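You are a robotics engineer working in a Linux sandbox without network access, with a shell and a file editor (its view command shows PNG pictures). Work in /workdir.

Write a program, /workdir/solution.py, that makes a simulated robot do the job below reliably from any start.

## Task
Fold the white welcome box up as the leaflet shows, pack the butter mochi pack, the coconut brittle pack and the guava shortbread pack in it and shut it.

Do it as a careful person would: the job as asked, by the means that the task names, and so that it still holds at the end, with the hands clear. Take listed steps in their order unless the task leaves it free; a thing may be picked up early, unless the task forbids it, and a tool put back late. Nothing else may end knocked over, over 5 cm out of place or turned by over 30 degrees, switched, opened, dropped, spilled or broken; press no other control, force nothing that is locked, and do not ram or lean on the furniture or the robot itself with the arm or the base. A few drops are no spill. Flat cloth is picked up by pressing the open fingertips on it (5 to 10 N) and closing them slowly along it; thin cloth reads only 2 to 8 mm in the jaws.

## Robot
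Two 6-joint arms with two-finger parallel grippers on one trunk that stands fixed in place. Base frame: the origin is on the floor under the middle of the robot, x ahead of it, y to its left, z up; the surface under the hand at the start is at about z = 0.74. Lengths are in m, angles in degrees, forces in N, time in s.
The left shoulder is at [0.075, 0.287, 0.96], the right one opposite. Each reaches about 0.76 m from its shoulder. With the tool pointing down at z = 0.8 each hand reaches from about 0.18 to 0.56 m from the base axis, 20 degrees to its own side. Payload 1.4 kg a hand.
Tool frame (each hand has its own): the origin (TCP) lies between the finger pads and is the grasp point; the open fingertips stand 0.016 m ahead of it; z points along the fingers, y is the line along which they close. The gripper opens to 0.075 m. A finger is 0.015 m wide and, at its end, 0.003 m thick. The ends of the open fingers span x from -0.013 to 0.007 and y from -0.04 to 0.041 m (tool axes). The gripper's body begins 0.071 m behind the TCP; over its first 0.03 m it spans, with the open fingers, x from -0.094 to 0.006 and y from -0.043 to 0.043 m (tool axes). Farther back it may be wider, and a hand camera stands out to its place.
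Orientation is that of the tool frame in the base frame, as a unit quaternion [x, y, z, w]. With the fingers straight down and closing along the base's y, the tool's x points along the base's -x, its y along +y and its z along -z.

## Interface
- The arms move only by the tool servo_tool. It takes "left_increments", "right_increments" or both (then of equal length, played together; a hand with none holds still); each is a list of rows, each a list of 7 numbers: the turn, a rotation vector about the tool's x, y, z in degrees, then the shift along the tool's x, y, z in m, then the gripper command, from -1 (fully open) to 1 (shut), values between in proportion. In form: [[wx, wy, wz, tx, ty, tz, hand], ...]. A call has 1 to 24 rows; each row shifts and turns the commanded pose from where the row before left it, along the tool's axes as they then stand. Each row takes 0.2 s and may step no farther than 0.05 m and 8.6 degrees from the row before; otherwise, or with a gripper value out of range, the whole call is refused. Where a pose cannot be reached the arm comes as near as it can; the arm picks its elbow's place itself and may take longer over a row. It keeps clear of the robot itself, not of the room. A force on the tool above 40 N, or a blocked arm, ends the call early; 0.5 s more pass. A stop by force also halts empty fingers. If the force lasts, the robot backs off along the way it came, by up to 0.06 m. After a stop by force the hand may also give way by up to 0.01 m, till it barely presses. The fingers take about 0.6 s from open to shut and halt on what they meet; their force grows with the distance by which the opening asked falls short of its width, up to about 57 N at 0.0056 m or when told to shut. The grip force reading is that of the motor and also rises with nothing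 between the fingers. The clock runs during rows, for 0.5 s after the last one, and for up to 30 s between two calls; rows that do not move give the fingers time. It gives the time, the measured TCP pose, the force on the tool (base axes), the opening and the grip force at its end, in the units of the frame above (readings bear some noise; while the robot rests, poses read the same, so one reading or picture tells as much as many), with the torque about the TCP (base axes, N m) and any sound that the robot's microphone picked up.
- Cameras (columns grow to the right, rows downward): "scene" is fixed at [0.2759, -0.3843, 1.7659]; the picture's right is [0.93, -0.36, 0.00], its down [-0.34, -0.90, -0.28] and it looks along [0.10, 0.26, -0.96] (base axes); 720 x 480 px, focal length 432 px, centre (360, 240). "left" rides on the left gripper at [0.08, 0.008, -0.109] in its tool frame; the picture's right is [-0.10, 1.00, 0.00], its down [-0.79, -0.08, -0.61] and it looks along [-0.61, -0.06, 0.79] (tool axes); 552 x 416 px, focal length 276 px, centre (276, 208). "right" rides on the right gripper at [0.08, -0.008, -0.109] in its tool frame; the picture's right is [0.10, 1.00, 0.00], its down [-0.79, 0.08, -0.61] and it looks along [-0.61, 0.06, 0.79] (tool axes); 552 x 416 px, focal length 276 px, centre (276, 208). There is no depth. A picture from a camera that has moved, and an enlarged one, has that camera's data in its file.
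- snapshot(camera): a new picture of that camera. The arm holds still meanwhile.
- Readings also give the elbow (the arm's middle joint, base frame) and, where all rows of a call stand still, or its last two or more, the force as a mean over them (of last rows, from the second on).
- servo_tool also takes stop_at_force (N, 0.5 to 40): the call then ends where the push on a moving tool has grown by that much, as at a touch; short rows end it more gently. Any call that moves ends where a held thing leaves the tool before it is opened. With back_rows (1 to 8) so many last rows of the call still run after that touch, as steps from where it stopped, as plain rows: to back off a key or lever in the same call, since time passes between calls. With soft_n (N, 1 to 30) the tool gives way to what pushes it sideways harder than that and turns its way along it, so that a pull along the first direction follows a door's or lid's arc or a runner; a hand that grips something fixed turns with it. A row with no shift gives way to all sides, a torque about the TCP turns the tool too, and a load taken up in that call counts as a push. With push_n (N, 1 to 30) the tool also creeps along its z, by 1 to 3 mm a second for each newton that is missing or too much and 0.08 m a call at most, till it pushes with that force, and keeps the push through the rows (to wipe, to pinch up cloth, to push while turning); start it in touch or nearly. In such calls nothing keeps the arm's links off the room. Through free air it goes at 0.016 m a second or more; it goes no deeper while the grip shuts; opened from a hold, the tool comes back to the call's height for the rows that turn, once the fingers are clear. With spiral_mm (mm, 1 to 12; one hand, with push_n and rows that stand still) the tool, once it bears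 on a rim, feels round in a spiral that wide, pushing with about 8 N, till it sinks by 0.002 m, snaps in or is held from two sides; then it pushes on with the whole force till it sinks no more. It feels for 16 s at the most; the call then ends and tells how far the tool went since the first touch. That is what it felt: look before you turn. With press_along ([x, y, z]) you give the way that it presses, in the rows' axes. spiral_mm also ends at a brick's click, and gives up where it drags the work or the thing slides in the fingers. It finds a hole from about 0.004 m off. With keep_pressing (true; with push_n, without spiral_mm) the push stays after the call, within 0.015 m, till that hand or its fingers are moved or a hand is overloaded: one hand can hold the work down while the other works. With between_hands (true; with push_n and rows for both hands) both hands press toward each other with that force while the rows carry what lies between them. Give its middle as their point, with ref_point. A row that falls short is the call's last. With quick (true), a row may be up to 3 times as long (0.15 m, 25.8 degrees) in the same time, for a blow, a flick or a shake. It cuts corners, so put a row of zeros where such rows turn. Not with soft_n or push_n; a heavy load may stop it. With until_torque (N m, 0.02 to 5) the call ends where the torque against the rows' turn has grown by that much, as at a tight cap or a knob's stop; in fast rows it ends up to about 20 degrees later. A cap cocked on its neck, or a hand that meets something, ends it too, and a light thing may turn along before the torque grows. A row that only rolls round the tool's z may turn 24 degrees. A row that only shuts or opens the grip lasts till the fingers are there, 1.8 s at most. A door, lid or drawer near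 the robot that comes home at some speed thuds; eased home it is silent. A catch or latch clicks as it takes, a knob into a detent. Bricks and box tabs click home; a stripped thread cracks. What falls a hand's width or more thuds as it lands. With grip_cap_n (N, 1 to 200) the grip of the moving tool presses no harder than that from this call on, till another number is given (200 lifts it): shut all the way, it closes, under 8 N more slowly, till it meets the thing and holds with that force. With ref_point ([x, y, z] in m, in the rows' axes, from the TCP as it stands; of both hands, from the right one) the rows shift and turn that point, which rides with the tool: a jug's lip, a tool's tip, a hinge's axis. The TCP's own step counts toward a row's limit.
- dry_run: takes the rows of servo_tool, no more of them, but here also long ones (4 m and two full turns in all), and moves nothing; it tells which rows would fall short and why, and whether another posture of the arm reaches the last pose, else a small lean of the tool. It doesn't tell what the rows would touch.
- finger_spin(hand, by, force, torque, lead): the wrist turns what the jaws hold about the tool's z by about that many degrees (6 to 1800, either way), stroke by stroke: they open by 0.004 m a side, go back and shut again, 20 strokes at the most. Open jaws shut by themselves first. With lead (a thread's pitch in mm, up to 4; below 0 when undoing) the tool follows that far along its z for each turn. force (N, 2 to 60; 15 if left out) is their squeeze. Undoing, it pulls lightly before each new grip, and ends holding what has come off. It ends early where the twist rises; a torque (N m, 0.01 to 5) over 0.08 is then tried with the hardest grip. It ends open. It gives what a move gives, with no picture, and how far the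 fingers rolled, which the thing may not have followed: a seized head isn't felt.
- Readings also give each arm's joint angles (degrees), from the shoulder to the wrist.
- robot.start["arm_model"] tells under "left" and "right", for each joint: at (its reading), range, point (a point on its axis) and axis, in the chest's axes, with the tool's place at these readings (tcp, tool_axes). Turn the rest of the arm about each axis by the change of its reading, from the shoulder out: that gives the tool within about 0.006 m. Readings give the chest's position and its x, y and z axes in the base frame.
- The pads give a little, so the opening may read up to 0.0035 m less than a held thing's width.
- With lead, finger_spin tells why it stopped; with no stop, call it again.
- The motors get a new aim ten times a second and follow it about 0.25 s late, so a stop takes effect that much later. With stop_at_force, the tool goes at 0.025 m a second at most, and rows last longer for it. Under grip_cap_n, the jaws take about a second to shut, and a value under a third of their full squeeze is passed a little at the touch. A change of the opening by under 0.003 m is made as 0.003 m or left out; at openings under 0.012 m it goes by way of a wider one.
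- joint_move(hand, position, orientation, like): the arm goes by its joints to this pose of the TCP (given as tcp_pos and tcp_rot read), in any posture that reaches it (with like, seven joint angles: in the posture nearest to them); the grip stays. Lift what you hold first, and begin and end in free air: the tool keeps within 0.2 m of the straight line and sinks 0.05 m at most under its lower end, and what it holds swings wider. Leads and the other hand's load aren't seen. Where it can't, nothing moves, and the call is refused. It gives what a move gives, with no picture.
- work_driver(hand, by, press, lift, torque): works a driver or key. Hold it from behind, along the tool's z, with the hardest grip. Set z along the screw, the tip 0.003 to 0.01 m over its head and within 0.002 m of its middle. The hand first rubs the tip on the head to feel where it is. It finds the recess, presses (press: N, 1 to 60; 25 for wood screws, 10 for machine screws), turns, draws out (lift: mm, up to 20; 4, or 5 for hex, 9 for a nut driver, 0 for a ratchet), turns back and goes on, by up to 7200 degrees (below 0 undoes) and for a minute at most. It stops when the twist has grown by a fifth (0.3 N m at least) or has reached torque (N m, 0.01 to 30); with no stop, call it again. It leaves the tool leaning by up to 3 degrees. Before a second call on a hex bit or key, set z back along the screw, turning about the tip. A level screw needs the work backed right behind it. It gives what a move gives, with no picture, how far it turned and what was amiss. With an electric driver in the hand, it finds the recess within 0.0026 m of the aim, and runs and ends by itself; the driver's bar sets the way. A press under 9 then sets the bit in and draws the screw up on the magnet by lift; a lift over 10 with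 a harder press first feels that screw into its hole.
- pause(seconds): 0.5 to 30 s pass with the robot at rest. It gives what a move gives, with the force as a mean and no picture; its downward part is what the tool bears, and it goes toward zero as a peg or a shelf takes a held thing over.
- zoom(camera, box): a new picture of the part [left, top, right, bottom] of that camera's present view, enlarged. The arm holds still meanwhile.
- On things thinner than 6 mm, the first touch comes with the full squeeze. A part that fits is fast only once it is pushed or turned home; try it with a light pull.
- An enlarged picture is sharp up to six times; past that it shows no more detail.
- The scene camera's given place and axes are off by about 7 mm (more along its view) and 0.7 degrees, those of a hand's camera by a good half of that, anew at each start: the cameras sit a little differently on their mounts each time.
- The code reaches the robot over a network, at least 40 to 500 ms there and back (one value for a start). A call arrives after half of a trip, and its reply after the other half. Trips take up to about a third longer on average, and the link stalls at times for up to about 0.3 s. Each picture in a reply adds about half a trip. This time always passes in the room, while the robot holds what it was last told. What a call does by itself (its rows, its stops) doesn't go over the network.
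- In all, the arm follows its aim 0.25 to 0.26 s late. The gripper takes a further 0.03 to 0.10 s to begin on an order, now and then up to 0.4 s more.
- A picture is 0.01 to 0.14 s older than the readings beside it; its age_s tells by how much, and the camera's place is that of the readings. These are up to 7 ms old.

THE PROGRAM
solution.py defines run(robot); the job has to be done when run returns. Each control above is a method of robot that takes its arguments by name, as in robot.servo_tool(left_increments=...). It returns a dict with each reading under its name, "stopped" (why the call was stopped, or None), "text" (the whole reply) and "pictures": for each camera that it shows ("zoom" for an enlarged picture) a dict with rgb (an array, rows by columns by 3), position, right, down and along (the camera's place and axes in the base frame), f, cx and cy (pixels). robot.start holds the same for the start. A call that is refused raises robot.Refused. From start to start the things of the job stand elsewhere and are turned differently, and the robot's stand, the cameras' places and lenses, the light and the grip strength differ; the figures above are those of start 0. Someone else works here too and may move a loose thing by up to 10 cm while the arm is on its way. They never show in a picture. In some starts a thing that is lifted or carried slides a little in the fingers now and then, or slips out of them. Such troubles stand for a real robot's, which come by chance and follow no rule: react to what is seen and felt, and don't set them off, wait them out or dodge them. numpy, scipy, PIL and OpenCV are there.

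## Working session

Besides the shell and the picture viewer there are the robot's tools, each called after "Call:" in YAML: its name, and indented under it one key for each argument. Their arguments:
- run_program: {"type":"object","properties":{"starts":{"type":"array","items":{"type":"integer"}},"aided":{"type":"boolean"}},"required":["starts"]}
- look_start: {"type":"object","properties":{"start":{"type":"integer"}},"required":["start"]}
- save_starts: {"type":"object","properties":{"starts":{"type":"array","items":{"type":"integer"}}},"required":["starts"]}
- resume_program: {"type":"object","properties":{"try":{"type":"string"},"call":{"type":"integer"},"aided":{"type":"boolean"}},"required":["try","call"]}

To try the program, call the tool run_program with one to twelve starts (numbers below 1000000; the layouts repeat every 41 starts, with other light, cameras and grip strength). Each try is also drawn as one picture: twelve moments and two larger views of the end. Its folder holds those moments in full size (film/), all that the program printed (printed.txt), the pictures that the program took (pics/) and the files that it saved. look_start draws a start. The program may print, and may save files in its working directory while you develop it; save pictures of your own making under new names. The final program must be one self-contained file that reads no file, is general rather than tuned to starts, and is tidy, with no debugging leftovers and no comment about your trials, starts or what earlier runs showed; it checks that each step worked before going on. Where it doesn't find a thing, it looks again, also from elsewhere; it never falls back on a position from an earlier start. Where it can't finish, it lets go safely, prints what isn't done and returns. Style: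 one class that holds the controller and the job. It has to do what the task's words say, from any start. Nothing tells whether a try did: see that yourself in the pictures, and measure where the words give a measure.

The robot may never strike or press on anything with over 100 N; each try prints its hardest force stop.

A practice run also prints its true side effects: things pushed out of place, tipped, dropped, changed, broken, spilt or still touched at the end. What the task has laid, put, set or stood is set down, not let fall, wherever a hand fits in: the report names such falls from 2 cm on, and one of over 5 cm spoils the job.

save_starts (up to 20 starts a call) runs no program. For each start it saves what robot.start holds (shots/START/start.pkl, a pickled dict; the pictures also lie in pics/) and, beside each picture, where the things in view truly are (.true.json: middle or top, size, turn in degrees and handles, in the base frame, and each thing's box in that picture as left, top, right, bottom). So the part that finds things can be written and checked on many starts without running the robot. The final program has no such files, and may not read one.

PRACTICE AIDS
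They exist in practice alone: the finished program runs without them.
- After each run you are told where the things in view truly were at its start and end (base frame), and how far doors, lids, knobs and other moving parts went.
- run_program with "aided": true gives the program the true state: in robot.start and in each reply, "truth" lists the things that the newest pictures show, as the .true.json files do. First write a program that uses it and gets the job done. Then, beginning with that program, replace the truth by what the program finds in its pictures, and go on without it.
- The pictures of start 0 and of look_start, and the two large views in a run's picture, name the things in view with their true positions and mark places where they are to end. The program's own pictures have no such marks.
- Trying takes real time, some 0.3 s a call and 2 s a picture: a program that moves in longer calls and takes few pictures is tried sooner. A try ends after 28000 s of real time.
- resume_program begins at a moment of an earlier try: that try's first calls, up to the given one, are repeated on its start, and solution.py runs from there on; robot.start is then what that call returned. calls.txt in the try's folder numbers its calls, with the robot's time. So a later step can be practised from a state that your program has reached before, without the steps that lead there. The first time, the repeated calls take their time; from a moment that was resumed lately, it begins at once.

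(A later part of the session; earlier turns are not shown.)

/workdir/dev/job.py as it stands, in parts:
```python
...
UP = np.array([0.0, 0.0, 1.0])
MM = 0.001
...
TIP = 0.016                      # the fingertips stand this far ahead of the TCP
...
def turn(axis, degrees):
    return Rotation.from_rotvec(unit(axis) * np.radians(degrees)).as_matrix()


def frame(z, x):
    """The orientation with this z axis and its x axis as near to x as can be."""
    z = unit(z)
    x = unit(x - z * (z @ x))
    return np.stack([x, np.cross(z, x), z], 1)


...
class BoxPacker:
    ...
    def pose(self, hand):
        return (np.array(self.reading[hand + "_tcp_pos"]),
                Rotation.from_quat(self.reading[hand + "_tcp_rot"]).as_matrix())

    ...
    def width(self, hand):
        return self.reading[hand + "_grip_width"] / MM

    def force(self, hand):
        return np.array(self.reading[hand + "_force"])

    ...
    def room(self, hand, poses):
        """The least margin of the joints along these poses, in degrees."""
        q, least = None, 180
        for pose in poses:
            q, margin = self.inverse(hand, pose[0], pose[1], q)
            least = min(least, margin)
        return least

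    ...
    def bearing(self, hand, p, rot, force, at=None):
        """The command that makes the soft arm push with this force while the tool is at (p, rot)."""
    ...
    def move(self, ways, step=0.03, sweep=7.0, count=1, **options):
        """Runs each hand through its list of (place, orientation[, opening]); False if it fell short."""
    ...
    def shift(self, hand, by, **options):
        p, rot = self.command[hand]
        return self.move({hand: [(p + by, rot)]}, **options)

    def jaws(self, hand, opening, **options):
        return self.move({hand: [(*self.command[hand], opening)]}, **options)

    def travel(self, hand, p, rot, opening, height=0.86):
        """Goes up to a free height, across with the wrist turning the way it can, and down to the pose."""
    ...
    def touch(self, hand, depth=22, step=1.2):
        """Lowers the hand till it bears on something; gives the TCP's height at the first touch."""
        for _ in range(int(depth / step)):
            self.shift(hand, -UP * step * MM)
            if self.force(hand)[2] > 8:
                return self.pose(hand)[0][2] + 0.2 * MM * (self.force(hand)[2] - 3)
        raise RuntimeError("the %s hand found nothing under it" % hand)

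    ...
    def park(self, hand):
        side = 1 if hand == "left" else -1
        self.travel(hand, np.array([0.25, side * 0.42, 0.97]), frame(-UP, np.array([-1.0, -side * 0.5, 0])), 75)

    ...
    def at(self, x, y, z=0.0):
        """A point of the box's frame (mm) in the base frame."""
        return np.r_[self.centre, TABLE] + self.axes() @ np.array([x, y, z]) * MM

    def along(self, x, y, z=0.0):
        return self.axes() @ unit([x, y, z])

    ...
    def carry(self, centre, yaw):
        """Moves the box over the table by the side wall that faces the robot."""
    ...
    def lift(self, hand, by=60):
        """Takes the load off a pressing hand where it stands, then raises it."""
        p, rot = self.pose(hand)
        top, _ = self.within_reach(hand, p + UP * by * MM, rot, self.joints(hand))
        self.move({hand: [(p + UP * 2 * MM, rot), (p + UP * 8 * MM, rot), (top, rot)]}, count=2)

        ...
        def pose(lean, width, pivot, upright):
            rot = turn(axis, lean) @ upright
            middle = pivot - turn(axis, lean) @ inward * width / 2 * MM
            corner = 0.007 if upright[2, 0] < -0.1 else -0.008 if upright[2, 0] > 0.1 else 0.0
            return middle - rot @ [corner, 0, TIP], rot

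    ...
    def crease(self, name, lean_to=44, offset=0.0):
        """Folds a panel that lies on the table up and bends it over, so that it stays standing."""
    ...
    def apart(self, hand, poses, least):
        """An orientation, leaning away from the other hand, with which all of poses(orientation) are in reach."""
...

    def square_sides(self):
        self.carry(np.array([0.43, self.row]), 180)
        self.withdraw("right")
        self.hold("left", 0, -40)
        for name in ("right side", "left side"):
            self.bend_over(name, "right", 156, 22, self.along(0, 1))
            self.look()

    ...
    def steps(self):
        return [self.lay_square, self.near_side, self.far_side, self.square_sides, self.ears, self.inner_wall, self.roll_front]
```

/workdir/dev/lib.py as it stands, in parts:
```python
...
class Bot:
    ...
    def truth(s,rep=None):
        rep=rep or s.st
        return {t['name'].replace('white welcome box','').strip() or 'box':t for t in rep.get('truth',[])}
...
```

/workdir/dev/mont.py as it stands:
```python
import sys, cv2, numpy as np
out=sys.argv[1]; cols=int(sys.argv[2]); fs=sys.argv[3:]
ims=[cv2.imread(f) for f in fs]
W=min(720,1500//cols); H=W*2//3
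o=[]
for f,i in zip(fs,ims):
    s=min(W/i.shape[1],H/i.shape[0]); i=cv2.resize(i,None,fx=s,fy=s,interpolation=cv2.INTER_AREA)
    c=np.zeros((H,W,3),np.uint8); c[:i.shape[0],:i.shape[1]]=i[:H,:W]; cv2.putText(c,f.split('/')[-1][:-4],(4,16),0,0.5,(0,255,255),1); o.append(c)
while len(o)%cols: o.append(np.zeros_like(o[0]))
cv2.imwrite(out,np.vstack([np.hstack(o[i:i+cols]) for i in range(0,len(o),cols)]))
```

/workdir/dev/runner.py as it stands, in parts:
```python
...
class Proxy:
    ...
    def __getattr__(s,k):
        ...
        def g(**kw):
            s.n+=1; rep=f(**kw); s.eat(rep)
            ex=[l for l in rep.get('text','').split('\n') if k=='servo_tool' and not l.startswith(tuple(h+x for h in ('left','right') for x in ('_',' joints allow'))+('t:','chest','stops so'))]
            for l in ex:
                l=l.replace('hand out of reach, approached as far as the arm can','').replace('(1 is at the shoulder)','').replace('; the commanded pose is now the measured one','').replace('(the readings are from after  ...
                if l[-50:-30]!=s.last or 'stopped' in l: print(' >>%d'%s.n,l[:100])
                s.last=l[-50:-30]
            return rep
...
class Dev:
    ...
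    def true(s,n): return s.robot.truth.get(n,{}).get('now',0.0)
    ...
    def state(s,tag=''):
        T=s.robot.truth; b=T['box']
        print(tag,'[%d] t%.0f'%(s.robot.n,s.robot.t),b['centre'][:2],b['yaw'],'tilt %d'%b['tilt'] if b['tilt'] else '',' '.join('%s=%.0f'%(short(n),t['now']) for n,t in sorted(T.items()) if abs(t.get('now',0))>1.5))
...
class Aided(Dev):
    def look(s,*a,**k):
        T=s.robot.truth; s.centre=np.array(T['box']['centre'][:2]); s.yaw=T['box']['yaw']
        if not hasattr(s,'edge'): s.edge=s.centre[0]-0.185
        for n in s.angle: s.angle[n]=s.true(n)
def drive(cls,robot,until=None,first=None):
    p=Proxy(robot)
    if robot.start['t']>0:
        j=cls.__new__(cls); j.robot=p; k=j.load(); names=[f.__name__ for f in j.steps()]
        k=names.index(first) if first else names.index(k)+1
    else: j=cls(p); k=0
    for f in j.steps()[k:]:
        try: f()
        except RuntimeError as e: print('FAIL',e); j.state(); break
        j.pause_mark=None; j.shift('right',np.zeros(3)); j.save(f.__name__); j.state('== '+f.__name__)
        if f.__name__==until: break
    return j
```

Call:
resume_program:
  try: "runs/049_start5"
  call: 406
  aided: true

```text
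start 5: the program ran to its end; ended at 555 s after 17 calls; force stops 0; side effects: wb box is still touched; picture: runs/053_start5/film.png
truly, at the start (base frame, m): white welcome box middle [0.519, -0.19, 0.741], turned 170.0 degrees; butter mochi pack middle [0.431, 0.134, 0.751], turned 91.0 degrees; white welcome box inside top [0.519, -0.191, 0.743], turned 170.0 degrees; coconut brittle pack middle [0.577, 0.183, 0.749], turned -99.0 degrees; guava shortbread pack middle [0.583, 0.083, 0.75], turned -98.0 degrees; white welcome box right side middle [0.41, -0.171, 0.741], turned to 0.0 degrees (shut 90.0, open 0.0); white welcome box right front ear middle [0.43, -0.056, 0.741], turned to -0.0 degrees (shut 90.0, open 0.0); white welcome box inner wall middle [0.547, -0.022, 0.741], turned to 0.0 degrees (shut 90.0, open 0.0); white welcome box right back ear middle [0.391, -0.285, 0.741], turned to 0.0 degrees (shut 90.0, open 0.0); white welcome box wall top middle [0.543, -0.049, 0.741], turned to -0.0 degrees (shut 90.0, open 0.0); white welcome box front wall middle [0.538, -0.076, 0.741], turned to -0.0 degrees (shut 90.0, open 0.0); white welcome box back wall middle [0.5, -0.304, 0.741], turned to -0.0 degrees (shut 90.0, open 0.0); white welcome box right lid wing middle [0.382, -0.399, 0.741], turned to 0.0 degrees (shut 90.0, open 0.0); white welcome box left front ear middle [0.648, -0.092, 0.741], turned to -0.0 degrees (shut 90.0, open 0.0)
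truly, at the end (base frame, m): white welcome box middle [0.434, -0.198, 0.741], turned -177.0 degrees; butter mochi pack middle [0.431, 0.134, 0.751], turned 91.0 degrees; white welcome box inside top [0.434, -0.2, 0.743], turned -177.0 degrees; coconut brittle pack middle [0.577, 0.183, 0.749], turned -99.0 degrees; guava shortbread pack middle [0.583, 0.083, 0.75], turned -98.0 degrees; white welcome box wall top middle [0.43, -0.11, 0.791], turned to 69.7 degrees (shut 90.0, open 0.0); white welcome box inner wall middle [0.43, -0.114, 0.768], turned to 108.3 degrees (shut 90.0, open 0.0); white welcome box front wall middle [0.429, -0.107, 0.766], turned to 89.8 degrees (shut 90.0, open 0.0); white welcome box back wall middle [0.44, -0.314, 0.741], turned to 0.0 degrees (shut 90.0, open 0.0); white welcome box right back ear middle [0.379, -0.292, 0.766], turned to 83.9 degrees (shut 90.0, open 0.0); white welcome box left back ear middle [0.498, -0.284, 0.765], turned to 87.5 degrees (shut 90.0, open 0.0); white welcome box right front ear middle [0.372, -0.113, 0.766], turned to 89.6 degrees (shut 90.0, open 0.0); white welcome box left front ear middle [0.487, -0.107, 0.766], turned to 89.6 degrees (shut 90.0, open 0.0); white welcome box right side middle [0.348, -0.203, 0.766], turned to 89.9 degrees (shut 90.0, open 0.0); white welcome box left side middle [0.52, -0.194, 0.766], turned to 90.0 degrees (shut 90.0, open 0.0); white welcome box lid middle [0.446, -0.424, 0.741], turned to -0.0 degrees (shut 90.0, open 0.0)
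truly, parts that move: white welcome box right side turns from 90 (shut) to 0 (open) degrees: 0 at the start, 0 to 90.1 on the way, 89.9 at the end; white welcome box right front ear turns from 90 (shut) to 0 (open) degrees: -0 at the start, -0 to 98.9 on the way, 89.6 at the end; white welcome box inner wall turns from 90 (shut) to 0 (open) degrees: 0 at the start, 0 to 109.9 on the way, 108.3 at the end; white welcome box right back ear turns from 90 (shut) to 0 (open) degrees: 0 at the start, 0 to 83.9 on the way, 83.9 at the end; white welcome box wall top turns from 90 (shut) to 0 (open) degrees: -0 at the start, -0 to 97.5 on the way, 69.7 at the end; white welcome box front wall turns from 90 (shut) to 0 (open) degrees: -0 at the start, -0 to 91.4 on the way, 89.8 at the end; white welcome box back wall turns from 90 (shut) to 0 (open) degrees: -0 at the start, -0 to -0 on the way, 0 at the end; white welcome box right lid wing turns from 90 (shut) to 0 (open) degrees: 0 at the start, 0 to 0 on the way, 0 at the end
   pitch 12
19,13,12 s86,89 e78,86 d10 F8<3,-14,-2>;
33,18,13 s85,89 e78,86 d3 F6;
55,12,7 s82,88 e82,86 d2 F8;
71,12,7 s81,88 e85,88 d3 F8;
86,11,5 s81,88 e89,89 d3 F4;
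91,20,11 s81,88 e93,98 d3 F12;
91,52,13 s82,88 e99,112 d3 F13;
91,54,27 s83,88 e99,111 d5 F14;
91,64,26 s85,88 e98,94 d12 F7;
91,86,24 s89,89 e94,92 d12 F8;
88,98,29 s90,90 e90,90 d15 F10;
88,97,50 s90,90 e90,90 d12 F11;
89,96,59 s90,90 e90,90 d11 F2;
   9.1 51.1 
 [420] t551 [0.434, -0.198] -177.0  fw=90 iw=110 lbe=88 lfe=90 ls=90 rbe=84 rfe=90 rs=90 wt=70
== roll_front [423] t555 [0.434, -0.198] -177.0  fw=90 iw=108 lbe=88 lfe=90 ls=90 rbe=84 rfe=90 rs=90 wt=70
```

```bash
cd /workdir; cat > solution.py <<'E'
import sys; sys.path.insert(0,'/workdir/dev')
from job import *; from runner import *
class J(Aided,BoxPacker):
    def seat(s):
        s.look()
        hand='left'
        tip=s.at(0,-87,52); rot=s.apart(hand,lambda rot:[(tip-rot[:,2]*TIP,rot)],10)
        rot=rot@turn(UP,-60)
        print(s.room(hand,[(tip-rot[:,2]*TIP,rot)]))
        s.travel(hand,tip-rot[:,2]*TIP+UP*0.008,rot,0)
        z=s.touch(hand); print('z',z-rot[2,2]*-TIP)
        p=s.pose(hand)[0]
        for load in (10,16,22,28,34):
            s.move({hand:[s.bearing(hand,p,rot,-load*UP)]},count=2); print(load,s.force(hand),s.pose(hand)[0],s.true('front wall'),s.true('wall top'),s.true('inner wall'))
        s.lift(hand); s.state(); print([k for k in s.reading]); print({k:v for k,v in s.robot.truth['inner wall'].items()})
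    def steps(s): return super().steps()+[s.seat]
def run(robot): drive(J,robot)
E
```

```text
(no output)
```

Call:
resume_program:
  try: "runs/053_start5"
  call: 423
  aided: true

```text
start 5: the program ran to its end; ended at 575 s after 19 calls; force stops 0; side effects: wb box is still touched; picture: runs/054_start5/film.png
truly, at the start (base frame, m): white welcome box middle [0.519, -0.19, 0.741], turned 170.0 degrees; butter mochi pack middle [0.431, 0.134, 0.751], turned 91.0 degrees; white welcome box inside top [0.519, -0.191, 0.743], turned 170.0 degrees; coconut brittle pack middle [0.577, 0.183, 0.749], turned -99.0 degrees; guava shortbread pack middle [0.583, 0.083, 0.75], turned -98.0 degrees; white welcome box right side middle [0.41, -0.171, 0.741], turned to 0.0 degrees (shut 90.0, open 0.0); white welcome box right front ear middle [0.43, -0.056, 0.741], turned to -0.0 degrees (shut 90.0, open 0.0); white welcome box inner wall middle [0.547, -0.022, 0.741], turned to 0.0 degrees (shut 90.0, open 0.0); white welcome box right back ear middle [0.391, -0.285, 0.741], turned to 0.0 degrees (shut 90.0, open 0.0); white welcome box wall top middle [0.543, -0.049, 0.741], turned to -0.0 degrees (shut 90.0, open 0.0); white welcome box front wall middle [0.538, -0.076, 0.741], turned to -0.0 degrees (shut 90.0, open 0.0); white welcome box back wall middle [0.5, -0.304, 0.741], turned to -0.0 degrees (shut 90.0, open 0.0); white welcome box right lid wing middle [0.382, -0.399, 0.741], turned to 0.0 degrees (shut 90.0, open 0.0); white welcome box left front ear middle [0.648, -0.092, 0.741], turned to -0.0 degrees (shut 90.0, open 0.0)
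truly, at the end (base frame, m): white welcome box middle [0.434, -0.198, 0.741], turned -177.0 degrees; butter mochi pack middle [0.431, 0.134, 0.751], turned 91.0 degrees; white welcome box inside top [0.434, -0.2, 0.743], turned -177.0 degrees; coconut brittle pack middle [0.577, 0.183, 0.749], turned -99.0 degrees; guava shortbread pack middle [0.583, 0.083, 0.75], turned -98.0 degrees; white welcome box wall top middle [0.429, -0.11, 0.791], turned to 69.9 degrees (shut 90.0, open 0.0); white welcome box back wall middle [0.44, -0.314, 0.741], turned to 0.0 degrees (shut 90.0, open 0.0); white welcome box right back ear middle [0.378, -0.292, 0.766], turned to 83.9 degrees (shut 90.0, open 0.0); white welcome box left back ear middle [0.498, -0.284, 0.766], turned to 87.5 degrees (shut 90.0, open 0.0); white welcome box inner wall middle [0.43, -0.114, 0.768], turned to 107.5 degrees (shut 90.0, open 0.0); white welcome box front wall middle [0.429, -0.107, 0.766], turned to 89.7 degrees (shut 90.0, open 0.0); white welcome box right side middle [0.347, -0.203, 0.766], turned to 88.3 degrees (shut 90.0, open 0.0); white welcome box left side middle [0.52, -0.194, 0.766], turned to 89.9 degrees (shut 90.0, open 0.0); white welcome box right front ear middle [0.372, -0.113, 0.766], turned to 89.6 degrees (shut 90.0, open 0.0); white welcome box left front ear middle [0.487, -0.107, 0.766], turned to 89.6 degrees (shut 90.0, open 0.0); white welcome box lid middle [0.446, -0.424, 0.741], turned to -0.0 degrees (shut 90.0, open 0.0)
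truly, parts that move: white welcome box right side turns from 90 (shut) to 0 (open) degrees: 0 at the start, 0 to 90.1 on the way, 88.3 at the end; white welcome box right front ear turns from 90 (shut) to 0 (open) degrees: -0 at the start, -0 to 98.9 on the way, 89.6 at the end; white welcome box inner wall turns from 90 (shut) to 0 (open) degrees: 0 at the start, 0 to 109.9 on the way, 107.5 at the end; white welcome box right back ear turns from 90 (shut) to 0 (open) degrees: 0 at the start, 0 to 83.9 on the way, 83.9 at the end; white welcome box wall top turns from 90 (shut) to 0 (open) degrees: -0 at the start, -0 to 97.5 on the way, 69.9 at the end; white welcome box front wall turns from 90 (shut) to 0 (open) degrees: -0 at the start, -0 to 91.4 on the way, 89.7 at the end; white welcome box back wall turns from 90 (shut) to 0 (open) degrees: -0 at the start, -0 to -0 on the way, 0 at the end; white welcome box right lid wing turns from 90 (shut) to 0 (open) degrees: 0 at the start, 0 to 0 on the way, 0 at the end
12.219341142697246
z 0.7964704634920198
10 [ 4.8 -2.   9.7] [ 0.428 -0.106  0.81 ] 89.7 69.9 107.7
16 [-4.4  2.5 14.9] [ 0.427 -0.104  0.808] 89.7 69.9 107.7
22 [-1.5  3.  18.7] [ 0.426 -0.104  0.807] 89.7 69.9 107.6
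28 [ 1.7  0.1 22.8] [ 0.424 -0.102  0.804] 89.7 70.0 107.5
34 [ 3.   0.3 25.8] [ 0.423 -0.102  0.802] 89.7 70.0 107.5
 [441] t574 [0.434, -0.198] -177.0  fw=90 iw=108 lbe=88 lfe=90 ls=90 rbe=84 rfe=90 rs=88 wt=70
['stopped', 'text', 't', 'left_tcp_pos', 'left_tcp_rot', 'left_force', 'left_wrist_torque', 'left_grip_width', 'left_grip_force', 'left_joint angles', 'left_elbow', 'right_tcp_pos', 'right_tcp_rot', 'right_force', 'right_wrist_torque', 'right_grip_width', 'right_grip_force', 'right_joint angles', 'right_elbow', "left joints allow a turn about the tool's z of", 'chest position', 'chest axes', 'truth', 'pictures']
{'name': 'white welcome box inner wall', 'centre': [0.43, -0.114, 0.768], 'handles': [[0.43, -0.115, 0.753]], 'moves': 'turns', 'axis': [1.0, 0.05, 0.0], 'pivot': [0.43, -0.113, 0.792], 'now': 107.5, 'shut_open': [90.0, 0.0]}
== seat [442] t575 [0.434, -0.198] -177.0  fw=90 iw=108 lbe=88 lfe=90 ls=90 rbe=84 rfe=90 rs=88 wt=70
```

```bash
cd /workdir; sed -i "s/if l\[-50:-30\]!=s.last or 'stopped' in l:/if l[-50:-30]!=s.last or 'stopped' in l or len(l)<60:/; s/if k=='servo_tool' and not/if k in ('servo_tool','pause') and not/" dev/runner.py
cat > solution.py <<'E'
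import sys; sys.path.insert(0,'/workdir/dev')
from job import *; from runner import *
from PIL import Image
class J(Aided,BoxPacker):
    def seat(s):
        s.look(); s.lift('right'); s.park('left')
        # right hand rolled so that its camera looks at the front wall
        for tag,tip,x in (('a',s.at(45,-20,25),s.along(0,1)),('b',s.at(0,0,110),s.along(0,1))):
            rot=frame(-UP,x); print(s.room('right',[(tip+UP*TIP,rot)]))
            s.travel('right',tip+UP*TIP,rot,75)
            r=s.robot.snapshot(camera='right')
            if tag=='a': r=s.robot.zoom(camera='right',box=[150,130,400,300])
        print(r['text'])
    def steps(s): return super().steps()+[s.seat]
def run(robot): drive(J,robot)
E
```

```text
(no output)
```

Call:
resume_program:
  try: "runs/049_start5"
  call: 406
  aided: true

```text
start 5: the program ran to its end; ended at 569 s after 25 calls; force stops 0; side effects: none; picture: runs/055_start5/film.png
truly, at the start (base frame, m): white welcome box middle [0.519, -0.19, 0.741], turned 170.0 degrees; butter mochi pack middle [0.431, 0.134, 0.751], turned 91.0 degrees; white welcome box inside top [0.519, -0.191, 0.743], turned 170.0 degrees; coconut brittle pack middle [0.577, 0.183, 0.749], turned -99.0 degrees; guava shortbread pack middle [0.583, 0.083, 0.75], turned -98.0 degrees; white welcome box right side middle [0.41, -0.171, 0.741], turned to 0.0 degrees (shut 90.0, open 0.0); white welcome box right front ear middle [0.43, -0.056, 0.741], turned to -0.0 degrees (shut 90.0, open 0.0); white welcome box inner wall middle [0.547, -0.022, 0.741], turned to 0.0 degrees (shut 90.0, open 0.0); white welcome box right back ear middle [0.391, -0.285, 0.741], turned to 0.0 degrees (shut 90.0, open 0.0); white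 welcome box wall top middle [0.543, -0.049, 0.741], turned to -0.0 degrees (shut 90.0, open 0.0); white welcome box front wall middle [0.538, -0.076, 0.741], turned to -0.0 degrees (shut 90.0, open 0.0); white welcome box back wall middle [0.5, -0.304, 0.741], turned to -0.0 degrees (shut 90.0, open 0.0); white welcome box right lid wing middle [0.382, -0.399, 0.741], turned to 0.0 degrees (shut 90.0, open 0.0); white welcome box left front ear middle [0.648, -0.092, 0.741], turned to -0.0 degrees (shut 90.0, open 0.0)
truly, at the end (base frame, m): white welcome box middle [0.434, -0.198, 0.742], turned -177.0 degrees; butter mochi pack middle [0.431, 0.134, 0.751], turned 91.0 degrees; white welcome box inside top [0.434, -0.2, 0.743], turned -177.0 degrees; coconut brittle pack middle [0.577, 0.183, 0.749], turned -99.0 degrees; guava shortbread pack middle [0.583, 0.083, 0.75], turned -98.0 degrees; white welcome box inner wall middle [0.429, -0.101, 0.791], turned to 62.2 degrees (shut 90.0, open 0.0); white welcome box left side middle [0.521, -0.194, 0.766], turned to 89.3 degrees (shut 90.0, open 0.0); white welcome box right side middle [0.345, -0.203, 0.766], turned to 85.0 degrees (shut 90.0, open 0.0); white welcome box left back ear middle [0.498, -0.285, 0.766], turned to 87.5 degrees (shut 90.0, open 0.0); white welcome box left front ear middle [0.487, -0.106, 0.766], turned to 86.7 degrees (shut 90.0, open 0.0); white welcome box right back ear middle [0.377, -0.293, 0.768], turned to 83.9 degrees (shut 90.0, open 0.0); white welcome box wall top middle [0.428, -0.077, 0.782], turned to 52.0 degrees (shut 90.0, open 0.0); white welcome box right front ear middle [0.369, -0.11, 0.768], turned to 83.2 degrees (shut 90.0, open 0.0); white welcome box front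 wall middle [0.428, -0.092, 0.76], turned to 50.9 degrees (shut 90.0, open 0.0); white welcome box back wall middle [0.44, -0.314, 0.741], turned to -0.0 degrees (shut 90.0, open 0.0); white welcome box lid middle [0.446, -0.424, 0.741], turned to 0.0 degrees (shut 90.0, open 0.0)
truly, parts that move: white welcome box right side turns from 90 (shut) to 0 (open) degrees: 0 at the start, 0 to 90.1 on the way, 85 at the end; white welcome box right front ear turns from 90 (shut) to 0 (open) degrees: -0 at the start, -0 to 98.7 on the way, 83.2 at the end; white welcome box inner wall turns from 90 (shut) to 0 (open) degrees: 0 at the start, 0 to 109.1 on the way, 62.2 at the end; white welcome box right back ear turns from 90 (shut) to 0 (open) degrees: 0 at the start, 0 to 83.9 on the way, 83.9 at the end; white welcome box wall top turns from 90 (shut) to 0 (open) degrees: -0 at the start, -0 to 97.4 on the way, 52 at the end; white welcome box front wall turns from 90 (shut) to 0 (open) degrees: -0 at the start, -0 to 91.4 on the way, 50.9 at the end; white welcome box back wall turns from 90 (shut) to 0 (open) degrees: -0 at the start, -0 to -0 on the way, -0 at the end; white welcome box right lid wing turns from 90 (shut) to 0 (open) degrees: 0 at the start, 0 to 0 on the way, 0 at the end
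   pitch 12
19,13,12 s86,89 e78,86 d10 F7<3,-14,-2>;
33,18,13 s85,89 e78,86 d3 F4;
55,12,7 s82,88 e82,86 d2 F7;
71,12,7 s81,88 e85,88 d4 F7;
86,10,6 s81,88 e89,89 d2 F10;
91,20,12 s81,88 e93,98 d3 F9;
91,50,13 s81,88 e99,111 d3 F13;
91,55,26 s83,88 e99,110 d5 F10;
91,63,23 s84,88 e98,95 d13 F10;
90,85,23 s89,89 e94,92 d13 F8;
88,97,34 s90,90 e90,90 d13 F10;
88,96,50 s90,90 e90,90 d12 F11;
89,96,59 s90,90 e90,90 d14 F5;
   9.5 50.6 
 [420] t551 [0.434, -0.198] -177.0  fw=90 iw=109 lbe=88 lfe=90 ls=90 rbe=84 rfe=90 rs=90 wt=71
== roll_front [423] t555 [0.434, -0.198] -177.0  fw=90 iw=108 lbe=88 lfe=90 ls=90 rbe=84 rfe=90 rs=90 wt=70
50.44065286083112
29.754905162436703
taken
== seat [431] t569 [0.434, -0.198] -177.0  fw=51 iw=62 lbe=88 lfe=87 ls=89 rbe=84 rfe=83 rs=85 wt=52
```

```bash
cd /workdir; ls runs/055_start5/pics | tail; cat runs/055_start5/calls.txt | tail -9 | cut -c1-150; python3 dev/mont.py pics/a.png 2 $(ls runs/055_start5/pics/*.png | tail -3)
```

```text
479_right.json
479_right.png
480_zoom.json
480_zoom.png
482_right.json
482_right.png
423 554.9 s servo_tool
424 556.7 s servo_tool
425 562.0 s servo_tool
426 566.6 s servo_tool
427 566.7 s snapshot
428 566.8 s zoom
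429 568.6 s servo_tool
430 568.6 s snapshot
431 569.4 s servo_tool
```

View /workdir/pics/a.png

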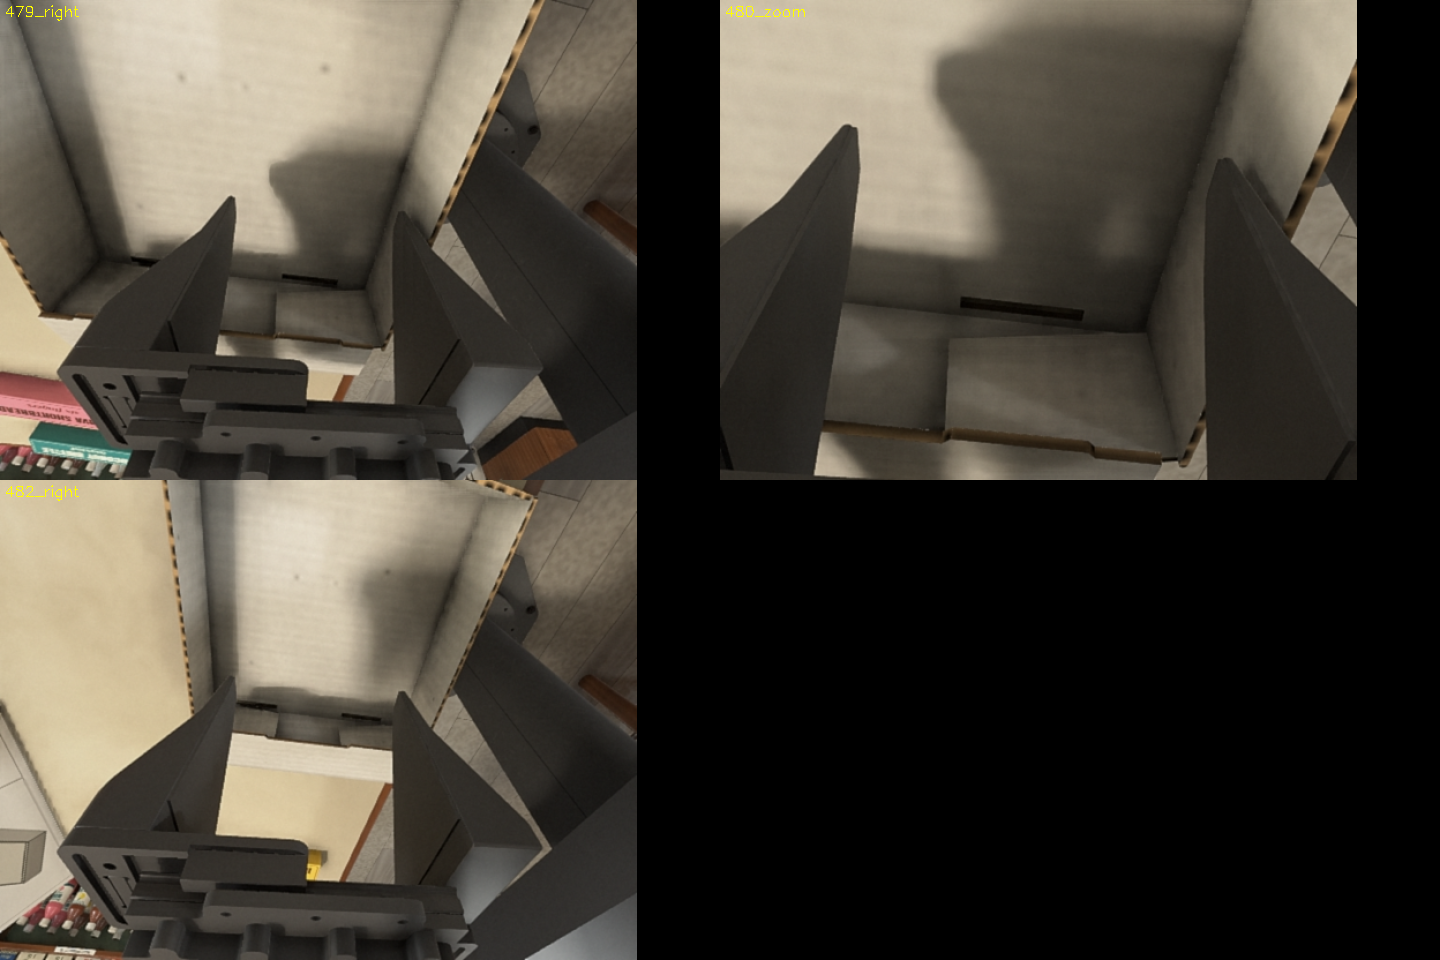

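```bash
cd /workdir; python3 - <<'E'
s=open('dev/job.py').read()
a=s.index("        p, rot = self.command[hand]\n        self.move({hand: [(p + UP * 2 * MM, rot, 0)]}"); b=s.index("    def square_sides(self):")
new='''
    def click_home(self):
        hand = "left"

'''
s=s[:a]+new+s[b:]
s=s.replace("self.inner_wall, self.roll_front]","self.inner_wall, self.roll_front, self.click_home]")
open('dev/job.py','w').write(s)
s=open('dev/runner.py').read()
s=s.replace("j.shift('right',np.zeros(3)); j.save","j.reading=p.pause(seconds=0.5); j.save")
open('dev/runner.py','w').write(s)
E
cat > solution.py <<'E'
import sys; sys.path.insert(0,'/workdir/dev')
from job import *; from runner import *
class J(Aided,BoxPacker):
    verbose=False
    def click_home(s):
        hand='left'
        def pr(tag): print(tag,'w',s.width(hand),'g',s.reading['left_grip_force'],s.force(hand),[s.true(n) for n in ('front wall','wall top','inner wall','right side','left side')])
        for w in (12,9,6,3,0):
            s.jaws(hand,w,count=6); pr(w)
        for _ in range(7):
            s.shift(hand,-UP*3*MM,count=2); pr('down')
            if s.force(hand)[2]>28: break
        s.jaws(hand,8,count=6); pr(8)
        s.jaws(hand,30,count=3); s.lift(hand); pr('open')
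def run(robot): drive(J,robot)
E
```

```text
(no output)
```

Call:
resume_program:
  try: "runs/049_start5"
  call: 406
  aided: true

```text
start 5: the program ran to its end; ended at 572 s after 30 calls; force stops 0; side effects: wb box is still touched; picture: runs/056_start5/film.png
truly, at the start (base frame, m): white welcome box middle [0.519, -0.19, 0.741], turned 170.0 degrees; butter mochi pack middle [0.431, 0.134, 0.751], turned 91.0 degrees; white welcome box inside top [0.519, -0.191, 0.743], turned 170.0 degrees; coconut brittle pack middle [0.577, 0.183, 0.749], turned -99.0 degrees; guava shortbread pack middle [0.583, 0.083, 0.75], turned -98.0 degrees; white welcome box right side middle [0.41, -0.171, 0.741], turned to 0.0 degrees (shut 90.0, open 0.0); white welcome box right front ear middle [0.43, -0.056, 0.741], turned to -0.0 degrees (shut 90.0, open 0.0); white welcome box inner wall middle [0.547, -0.022, 0.741], turned to 0.0 degrees (shut 90.0, open 0.0); white welcome box right back ear middle [0.391, -0.285, 0.741], turned to 0.0 degrees (shut 90.0, open 0.0); white welcome box wall top middle [0.543, -0.049, 0.741], turned to -0.0 degrees (shut 90.0, open 0.0); white welcome box front wall middle [0.538, -0.076, 0.741], turned to -0.0 degrees (shut 90.0, open 0.0); white welcome box back wall middle [0.5, -0.304, 0.741], turned to -0.0 degrees (shut 90.0, open 0.0); white welcome box right lid wing middle [0.382, -0.399, 0.741], turned to 0.0 degrees (shut 90.0, open 0.0); white welcome box left front ear middle [0.648, -0.092, 0.741], turned to -0.0 degrees (shut 90.0, open 0.0)
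truly, at the end (base frame, m): white welcome box middle [0.433, -0.196, 0.741], turned -178.0 degrees; butter mochi pack middle [0.431, 0.134, 0.751], turned 91.0 degrees; white welcome box inside top [0.433, -0.198, 0.743], turned -178.0 degrees; coconut brittle pack middle [0.577, 0.183, 0.749], turned -99.0 degrees; guava shortbread pack middle [0.583, 0.083, 0.75], turned -98.0 degrees; white welcome box wall top middle [0.43, -0.108, 0.79], turned to 77.0 degrees (shut 90.0, open 0.0); white welcome box front wall middle [0.429, -0.105, 0.766], turned to 89.6 degrees (shut 90.0, open 0.0); white welcome box inner wall middle [0.43, -0.112, 0.767], turned to 101.9 degrees (shut 90.0, open 0.0); white welcome box back wall middle [0.438, -0.312, 0.741], turned to -0.0 degrees (shut 90.0, open 0.0); white welcome box right back ear middle [0.377, -0.29, 0.766], turned to 83.8 degrees (shut 90.0, open 0.0); white welcome box right front ear middle [0.372, -0.11, 0.766], turned to 89.6 degrees (shut 90.0, open 0.0); white welcome box left back ear middle [0.496, -0.283, 0.765], turned to 87.5 degrees (shut 90.0, open 0.0); white welcome box left front ear middle [0.487, -0.106, 0.766], turned to 89.6 degrees (shut 90.0, open 0.0); white welcome box right side middle [0.347, -0.2, 0.766], turned to 89.7 degrees (shut 90.0, open 0.0); white welcome box left side middle [0.52, -0.193, 0.766], turned to 90.0 degrees (shut 90.0, open 0.0); white welcome box lid middle [0.442, -0.422, 0.741], turned to 0.0 degrees (shut 90.0, open 0.0)
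truly, parts that move: white welcome box right side turns from 90 (shut) to 0 (open) degrees: 0 at the start, 0 to 90.2 on the way, 89.7 at the end; white welcome box right front ear turns from 90 (shut) to 0 (open) degrees: -0 at the start, -0 to 98.7 on the way, 89.6 at the end; white welcome box inner wall turns from 90 (shut) to 0 (open) degrees: 0 at the start, 0 to 109.7 on the way, 101.9 at the end; white welcome box right back ear turns from 90 (shut) to 0 (open) degrees: 0 at the start, 0 to 83.9 on the way, 83.8 at the end; white welcome box wall top turns from 90 (shut) to 0 (open) degrees: -0 at the start, -0 to 97.5 on the way, 77 at the end; white welcome box front wall turns from 90 (shut) to 0 (open) degrees: -0 at the start, -0 to 91.4 on the way, 89.6 at the end; white welcome box back wall turns from 90 (shut) to 0 (open) degrees: -0 at the start, -0.6 to -0 on the way, -0 at the end; white welcome box right lid wing turns from 90 (shut) to 0 (open) degrees: 0 at the start, 0 to 0 on the way, 0 at the end
   pitch 12
== roll_front [420] t549 [0.434, -0.198] -177.0  fw=89 iw=58 lbe=88 lfe=90 ls=90 rbe=84 rfe=90 rs=90 wt=96
 >>421 stopped in row 6 (left hand): the held thing left the tool
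12 w 12.3 g 0.1 [-1.6  2.   1.3] [89.8, 69.7, 108.5, 89.8, 90.0]
9 w 10.5 g 9.2 [-2.3  2.3  0.6] [89.8, 69.6, 108.6, 89.8, 90.0]
6 w 9.5 g 22.0 [ 2.1 -2.8  0.3] [89.9, 70.4, 109.7, 89.8, 90.0]
3 w 9.1 g 35.0 [-2.9  3.5  1. ] [89.9, 71.7, 108.5, 89.8, 90.0]
0 w 8.8 g 50.9 [ 3.4 -4.6  1.8] [89.9, 72.1, 108.2, 89.8, 90.0]
down w 8.8 g 50.7 [-3.8  3.4  3.4] [89.8, 72.2, 108.0, 89.8, 90.0]
down w 8.8 g 50.6 [ 2.5 -3.6  7.6] [89.8, 72.2, 108.0, 89.8, 90.0]
down w 8.8 g 51.2 [ 0.8 -4.3  9.8] [89.8, 72.3, 107.9, 89.8, 90.0]
down w 8.8 g 51.1 [ 2.  -4.6 13.2] [89.8, 72.4, 107.8, 89.8, 90.0]
down w 8.8 g 51.0 [ 2. -4. 15.] [89.8, 72.4, 107.8, 89.8, 90.0]
down w 8.8 g 51.1 [-4.9  3.7 17.5] [89.8, 72.5, 107.8, 89.8, 90.0]
down w 8.8 g 50.9 [-6.   1.6 20.8] [89.8, 72.5, 107.7, 89.8, 90.0]
8 w 9.799999999999999 g 9.4 [-5.2  5.6 15.7] [89.7, 76.8, 103.5, 89.8, 90.0]
open w 29.7 g 0.0 [ 7.7 -7.1 -1. ] [89.6, 77.0, 101.9, 89.7, 90.0]
== click_home [436] t572 [0.433, -0.196] -178.0  fw=90 iw=102 lbe=88 lfe=90 ls=90 rbe=84 rfe=90 rs=90 wt=77
```

```bash
cd /workdir; cat > solution.py <<'E'
import sys; sys.path.insert(0,'/workdir/dev')
from job import *; from runner import *
class J(Aided,BoxPacker):
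    def seat(s):
        s.look()
        hand='left'
        tip=s.at(0,-85.5,53)
        for pitch in range(0,44,4):
            rot=turn(s.along(0,1),pitch)@turn(s.along(1,0),-6)@frame(-UP,s.along(0,-1))
            if s.room(hand,[(tip-rot[:,2]*TIP+UP*0.04,rot)])>7: break
        print(pitch)
        s.travel(hand,tip-rot[:,2]*TIP+UP*0.008,rot,0)
        z=s.touch(hand); print('z',z-rot[2,2]*-TIP)
        p=s.pose(hand)[0]
        for load in (12,20,28,34,40,46):
            s.move({hand:[s.bearing(hand,p,rot,-load*UP)]},count=2); print(load,s.force(hand),s.pose(hand)[0],s.true('front wall'),s.true('wall top'),s.true('inner wall'))
        s.lift(hand); s.state(); s.lift('right'); s.reading=s.robot.pause(seconds=30); s.park('left')
    def steps(s): return super().steps()+[s.seat]
def run(robot): drive(J,robot)
E
```

```text
(no output)
```

Call:
resume_program:
  try: "runs/056_start5"
  call: 436
  aided: true

```text
start 5: the program ran to its end; ended at 587 s after 19 calls; force stops 0; side effects: wb box is still touched; picture: runs/057_start5/film.png
truly, at the start (base frame, m): white welcome box middle [0.519, -0.19, 0.741], turned 170.0 degrees; butter mochi pack middle [0.431, 0.134, 0.751], turned 91.0 degrees; white welcome box inside top [0.519, -0.191, 0.743], turned 170.0 degrees; coconut brittle pack middle [0.577, 0.183, 0.749], turned -99.0 degrees; guava shortbread pack middle [0.583, 0.083, 0.75], turned -98.0 degrees; white welcome box right side middle [0.41, -0.171, 0.741], turned to 0.0 degrees (shut 90.0, open 0.0); white welcome box right front ear middle [0.43, -0.056, 0.741], turned to -0.0 degrees (shut 90.0, open 0.0); white welcome box inner wall middle [0.547, -0.022, 0.741], turned to 0.0 degrees (shut 90.0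, open 0.0); white welcome box right back ear middle [0.391, -0.285, 0.741], turned to 0.0 degrees (shut 90.0, open 0.0); white welcome box wall top middle [0.543, -0.049, 0.741], turned to -0.0 degrees (shut 90.0, open 0.0); white welcome box front wall middle [0.538, -0.076, 0.741], turned to -0.0 degrees (shut 90.0, open 0.0); white welcome box back wall middle [0.5, -0.304, 0.741], turned to -0.0 degrees (shut 90.0, open 0.0); white welcome box right lid wing middle [0.382, -0.399, 0.741], turned to 0.0 degrees (shut 90.0, open 0.0); white welcome box left front ear middle [0.648, -0.092, 0.741], turned to -0.0 degrees (shut 90.0, open 0.0)
truly, at the end (base frame, m): white welcome box middle [0.433, -0.196, 0.741], turned -178.0 degrees; butter mochi pack middle [0.431, 0.134, 0.751], turned 91.0 degrees; white welcome box inside top [0.433, -0.198, 0.743], turned -178.0 degrees; coconut brittle pack middle [0.577, 0.183, 0.749], turned -99.0 degrees; guava shortbread pack middle [0.583, 0.083, 0.75], turned -98.0 degrees; white welcome box wall top middle [0.43, -0.108, 0.79], turned to 77.1 degrees (shut 90.0, open 0.0); white welcome box back wall middle [0.438, -0.312, 0.741], turned to 0.0 degrees (shut 90.0, open 0.0); white welcome box right back ear middle [0.377, -0.29, 0.766], turned to 83.8 degrees (shut 90.0, open 0.0); white welcome box front wall middle [0.429, -0.105, 0.766], turned to 89.6 degrees (shut 90.0, open 0.0); white welcome box left back ear middle [0.496, -0.283, 0.765], turned to 87.5 degrees (shut 90.0, open 0.0); white welcome box inner wall middle [0.43, -0.112, 0.767], turned to 101.9 degrees (shut 90.0, open 0.0); white welcome box right front ear middle [0.372, -0.11, 0.766], turned to 89.6 degrees (shut 90.0, open 0.0); white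 welcome box right side middle [0.346, -0.2, 0.766], turned to 89.4 degrees (shut 90.0, open 0.0); white welcome box left front ear middle [0.487, -0.106, 0.766], turned to 89.6 degrees (shut 90.0, open 0.0); white welcome box left side middle [0.52, -0.193, 0.766], turned to 89.9 degrees (shut 90.0, open 0.0); white welcome box lid middle [0.442, -0.422, 0.741], turned to -0.0 degrees (shut 90.0, open 0.0)
truly, parts that move: white welcome box right side turns from 90 (shut) to 0 (open) degrees: 0 at the start, 0 to 90.2 on the way, 89.4 at the end; white welcome box right front ear turns from 90 (shut) to 0 (open) degrees: -0 at the start, -0 to 98.7 on the way, 89.6 at the end; white welcome box inner wall turns from 90 (shut) to 0 (open) degrees: 0 at the start, 0 to 109.7 on the way, 101.9 at the end; white welcome box right back ear turns from 90 (shut) to 0 (open) degrees: 0 at the start, 0 to 83.9 on the way, 83.8 at the end; white welcome box wall top turns from 90 (shut) to 0 (open) degrees: -0 at the start, -0 to 97.5 on the way, 77.1 at the end; white welcome box front wall turns from 90 (shut) to 0 (open) degrees: -0 at the start, -0 to 91.4 on the way, 89.6 at the end; white welcome box back wall turns from 90 (shut) to 0 (open) degrees: -0 at the start, -0.6 to -0 on the way, 0 at the end; white welcome box right lid wing turns from 90 (shut) to 0 (open) degrees: 0 at the start, 0 to 0 on the way, 0 at the end
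40
 >>437 left : row 6 (row 6: the arm can't take that pose from this posture; short by 0.004 m and 7.0 degree
FAIL the left hand found nothing under it
 [455] t587 [0.433, -0.196] -178.0  fw=90 iw=102 lbe=88 lfe=90 ls=90 rbe=84 rfe=90 rs=89 wt=77
```

```bash
cd /workdir; cat > solution.py <<'E'
import sys; sys.path.insert(0,'/workdir/dev')
from job import *; from runner import *
class J(Aided,BoxPacker):
    def seat(s):
        s.look(); s.park('left'); s.lift('right')
        hand='right'
        tip=s.at(0,-85.5,53)
        rot=turn(s.along(1,0),-7)@frame(-UP,s.along(0,1))
        s.travel(hand,tip-rot[:,2]*TIP+UP*0.008,rot,0)
        z=s.touch(hand); print('z',z-rot[2,2]*-TIP)
        p=s.pose(hand)[0]
        for load in (12,20,28,34,40):
            s.move({hand:[s.bearing(hand,p,rot,-load*UP)]},count=2); print(load,s.force(hand),s.pose(hand)[0],s.true('front wall'),s.true('wall top'),s.true('inner wall'))
        s.lift(hand); s.state(); s.reading=s.robot.pause(seconds=30); s.lift(hand,10)
        s.robot.zoom(camera='right',box=[150,130,400,330])
    def steps(s): return super().steps()+[s.seat]
def run(robot): drive(J,robot)
E
```

```text
(no output)
```

Call:
resume_program:
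  try: "runs/056_start5"
  call: 436
  aided: true

```text
start 5: the program ran to its end; ended at 634 s after 27 calls; force stops 0; side effects: none; picture: runs/058_start5/film.png
truly, at the start (base frame, m): white welcome box middle [0.519, -0.19, 0.741], turned 170.0 degrees; butter mochi pack middle [0.431, 0.134, 0.751], turned 91.0 degrees; white welcome box inside top [0.519, -0.191, 0.743], turned 170.0 degrees; coconut brittle pack middle [0.577, 0.183, 0.749], turned -99.0 degrees; guava shortbread pack middle [0.583, 0.083, 0.75], turned -98.0 degrees; white welcome box right side middle [0.41, -0.171, 0.741], turned to 0.0 degrees (shut 90.0, open 0.0); white welcome box right front ear middle [0.43, -0.056, 0.741], turned to -0.0 degrees (shut 90.0, open 0.0); white welcome box inner wall middle [0.547, -0.022, 0.741], turned to 0.0 degrees (shut 90.0, open 0.0); white welcome box right back ear middle [0.391, -0.285, 0.741], turned to 0.0 degrees (shut 90.0, open 0.0); white welcome box wall top middle [0.543, -0.049, 0.741], turned to -0.0 degrees (shut 90.0, open 0.0); white welcome box front wall middle [0.538, -0.076, 0.741], turned to -0.0 degrees (shut 90.0, open 0.0); white welcome box back wall middle [0.5, -0.304, 0.741], turned to -0.0 degrees (shut 90.0, open 0.0); white welcome box right lid wing middle [0.382, -0.399, 0.741], turned to 0.0 degrees (shut 90.0, open 0.0); white welcome box left front ear middle [0.648, -0.092, 0.741], turned to -0.0 degrees (shut 90.0, open 0.0)
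truly, at the end (base frame, m): white welcome box middle [0.433, -0.196, 0.742], turned -178.0 degrees; butter mochi pack middle [0.431, 0.134, 0.751], turned 91.0 degrees; white welcome box inside top [0.433, -0.198, 0.743], turned -178.0 degrees; coconut brittle pack middle [0.577, 0.183, 0.749], turned -99.0 degrees; guava shortbread pack middle [0.583, 0.083, 0.75], turned -98.0 degrees; white welcome box wall top middle [0.43, -0.108, 0.789], turned to 93.9 degrees (shut 90.0, open 0.0); white welcome box front wall middle [0.429, -0.104, 0.766], turned to 89.4 degrees (shut 90.0, open 0.0); white welcome box inner wall middle [0.43, -0.112, 0.765], turned to 85.2 degrees (shut 90.0, open 0.0); white welcome box left side middle [0.52, -0.193, 0.766], turned to 90.0 degrees (shut 90.0, open 0.0); white welcome box right side middle [0.347, -0.2, 0.766], turned to 89.7 degrees (shut 90.0, open 0.0); white welcome box left back ear middle [0.496, -0.283, 0.765], turned to 87.5 degrees (shut 90.0, open 0.0); white welcome box right back ear middle [0.377, -0.29, 0.766], turned to 83.8 degrees (shut 90.0, open 0.0); white welcome box back wall middle [0.438, -0.312, 0.741], turned to -0.0 degrees (shut 90.0, open 0.0); white welcome box lid middle [0.442, -0.422, 0.741], turned to -0.0 degrees (shut 90.0, open 0.0); white welcome box left lid wing middle [0.543, -0.421, 0.742], turned to 0.0 degrees (shut 90.0, open 0.0); white welcome box right lid wing middle [0.342, -0.43, 0.742], turned to 0.8 degrees (shut 90.0, open 0.0)
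truly, parts that move: white welcome box right side turns from 90 (shut) to 0 (open) degrees: 0 at the start, 0 to 89.7 on the way, 89.7 at the end; white welcome box right front ear turns from 90 (shut) to 0 (open) degrees: -0 at the start, -0 to 90 on the way, 89.6 at the end; white welcome box inner wall turns from 90 (shut) to 0 (open) degrees: 0 at the start, 0 to 101.9 on the way, 85.2 at the end; white welcome box right back ear turns from 90 (shut) to 0 (open) degrees: 0 at the start, 0 to 83.8 on the way, 83.8 at the end; white welcome box wall top turns from 90 (shut) to 0 (open) degrees: -0 at the start, -0 to 94 on the way, 93.9 at the end; white welcome box front wall turns from 90 (shut) to 0 (open) degrees: -0 at the start, -0 to 90.5 on the way, 89.4 at the end; white welcome box back wall turns from 90 (shut) to 0 (open) degrees: -0 at the start, -0 to -0 on the way, -0 at the end; white welcome box right lid wing turns from 90 (shut) to 0 (open) degrees: 0 at the start, 0 to 0.8 on the way, 0.8 at the end
   resync right [  4.3  -4.2 -15.6]
 >>451 heard: click, click
z 0.7921192615737388
12 [-3.7 -2.4  8.8] [ 0.43  -0.111  0.807] 89.5 80.6 98.5
20 [-2.8 -2.2 13.1] [ 0.43  -0.112  0.805] 90.5 85.7 93.4
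28 [-1.6 -0.9 19.8] [ 0.43  -0.113  0.803] 90.5 92.6 86.5
34 [-1.1 -0.8 25.8] [ 0.428 -0.112  0.802] 90.5 93.9 85.2
40 [ 1.2  1.  27.9] [ 0.427 -0.113  0.8  ] 90.5 94.0 85.1
 [459] t601 [0.433, -0.196] -178.0  fw=89 iw=85 lbe=88 lfe=90 ls=90 rbe=84 rfe=90 rs=90 wt=94
== seat [463] t634 [0.433, -0.196] -178.0  fw=89 iw=85 lbe=88 lfe=90 ls=90 rbe=84 rfe=90 rs=90 wt=94
```

```bash
cd /workdir; python3 - <<'E'
s=open('dev/job.py').read()
a=s.index("    def click_home(self):"); b=s.index("    def square_sides(self):")
new='''    def click_home(self):
        hand = "left"
        for opening in (6, 8):
            self.jaws(hand, opening, count=6)
        for _ in range(6):
            self.shift(hand, -UP * 3 * MM)
            if self.force(hand)[2] > 14:
                break
        self.jaws(hand, 30, count=3)
        self.lift(hand)

    def seat(self):
        hand = "right"
        self.park("left")
        self.lift(hand)
        self.look()
        rot = turn(self.along(1, 0), -7) @ frame(-UP, self.along(0, 1))
        self.travel(hand, self.at(0, -85.5, 61) - rot[:, 2] * TIP, rot, 0)
        self.touch(hand)
        p = self.pose(hand)[0]
        for load in (16, 26):
            self.move({hand: [self.bearing(hand, p, rot, -load * UP)]}, count=2)
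        self.lift(hand)

    def flap(self):
        self.look()
        self.carry(np.array([0.39, self.row + 0.05]), 180)
        self.crease("lid flap")

    def wings(self):
        self.crease("left lid wing")
        self.crease("right lid wing")

'''
s=s[:a]+new+s[b:]
s=s.replace("self.roll_front, self.click_home]","self.roll_front, self.click_home,\n                self.seat, self.flap, self.wings]")
open('dev/job.py','w').write(s)
open('solution.py','w').write('''import sys; sys.path.insert(0,'/workdir/dev')
from job import *; from runner import *
class J(Aided,BoxPacker): pass
def run(robot): drive(J,robot)
''')
E
```

```text
(no output)
```

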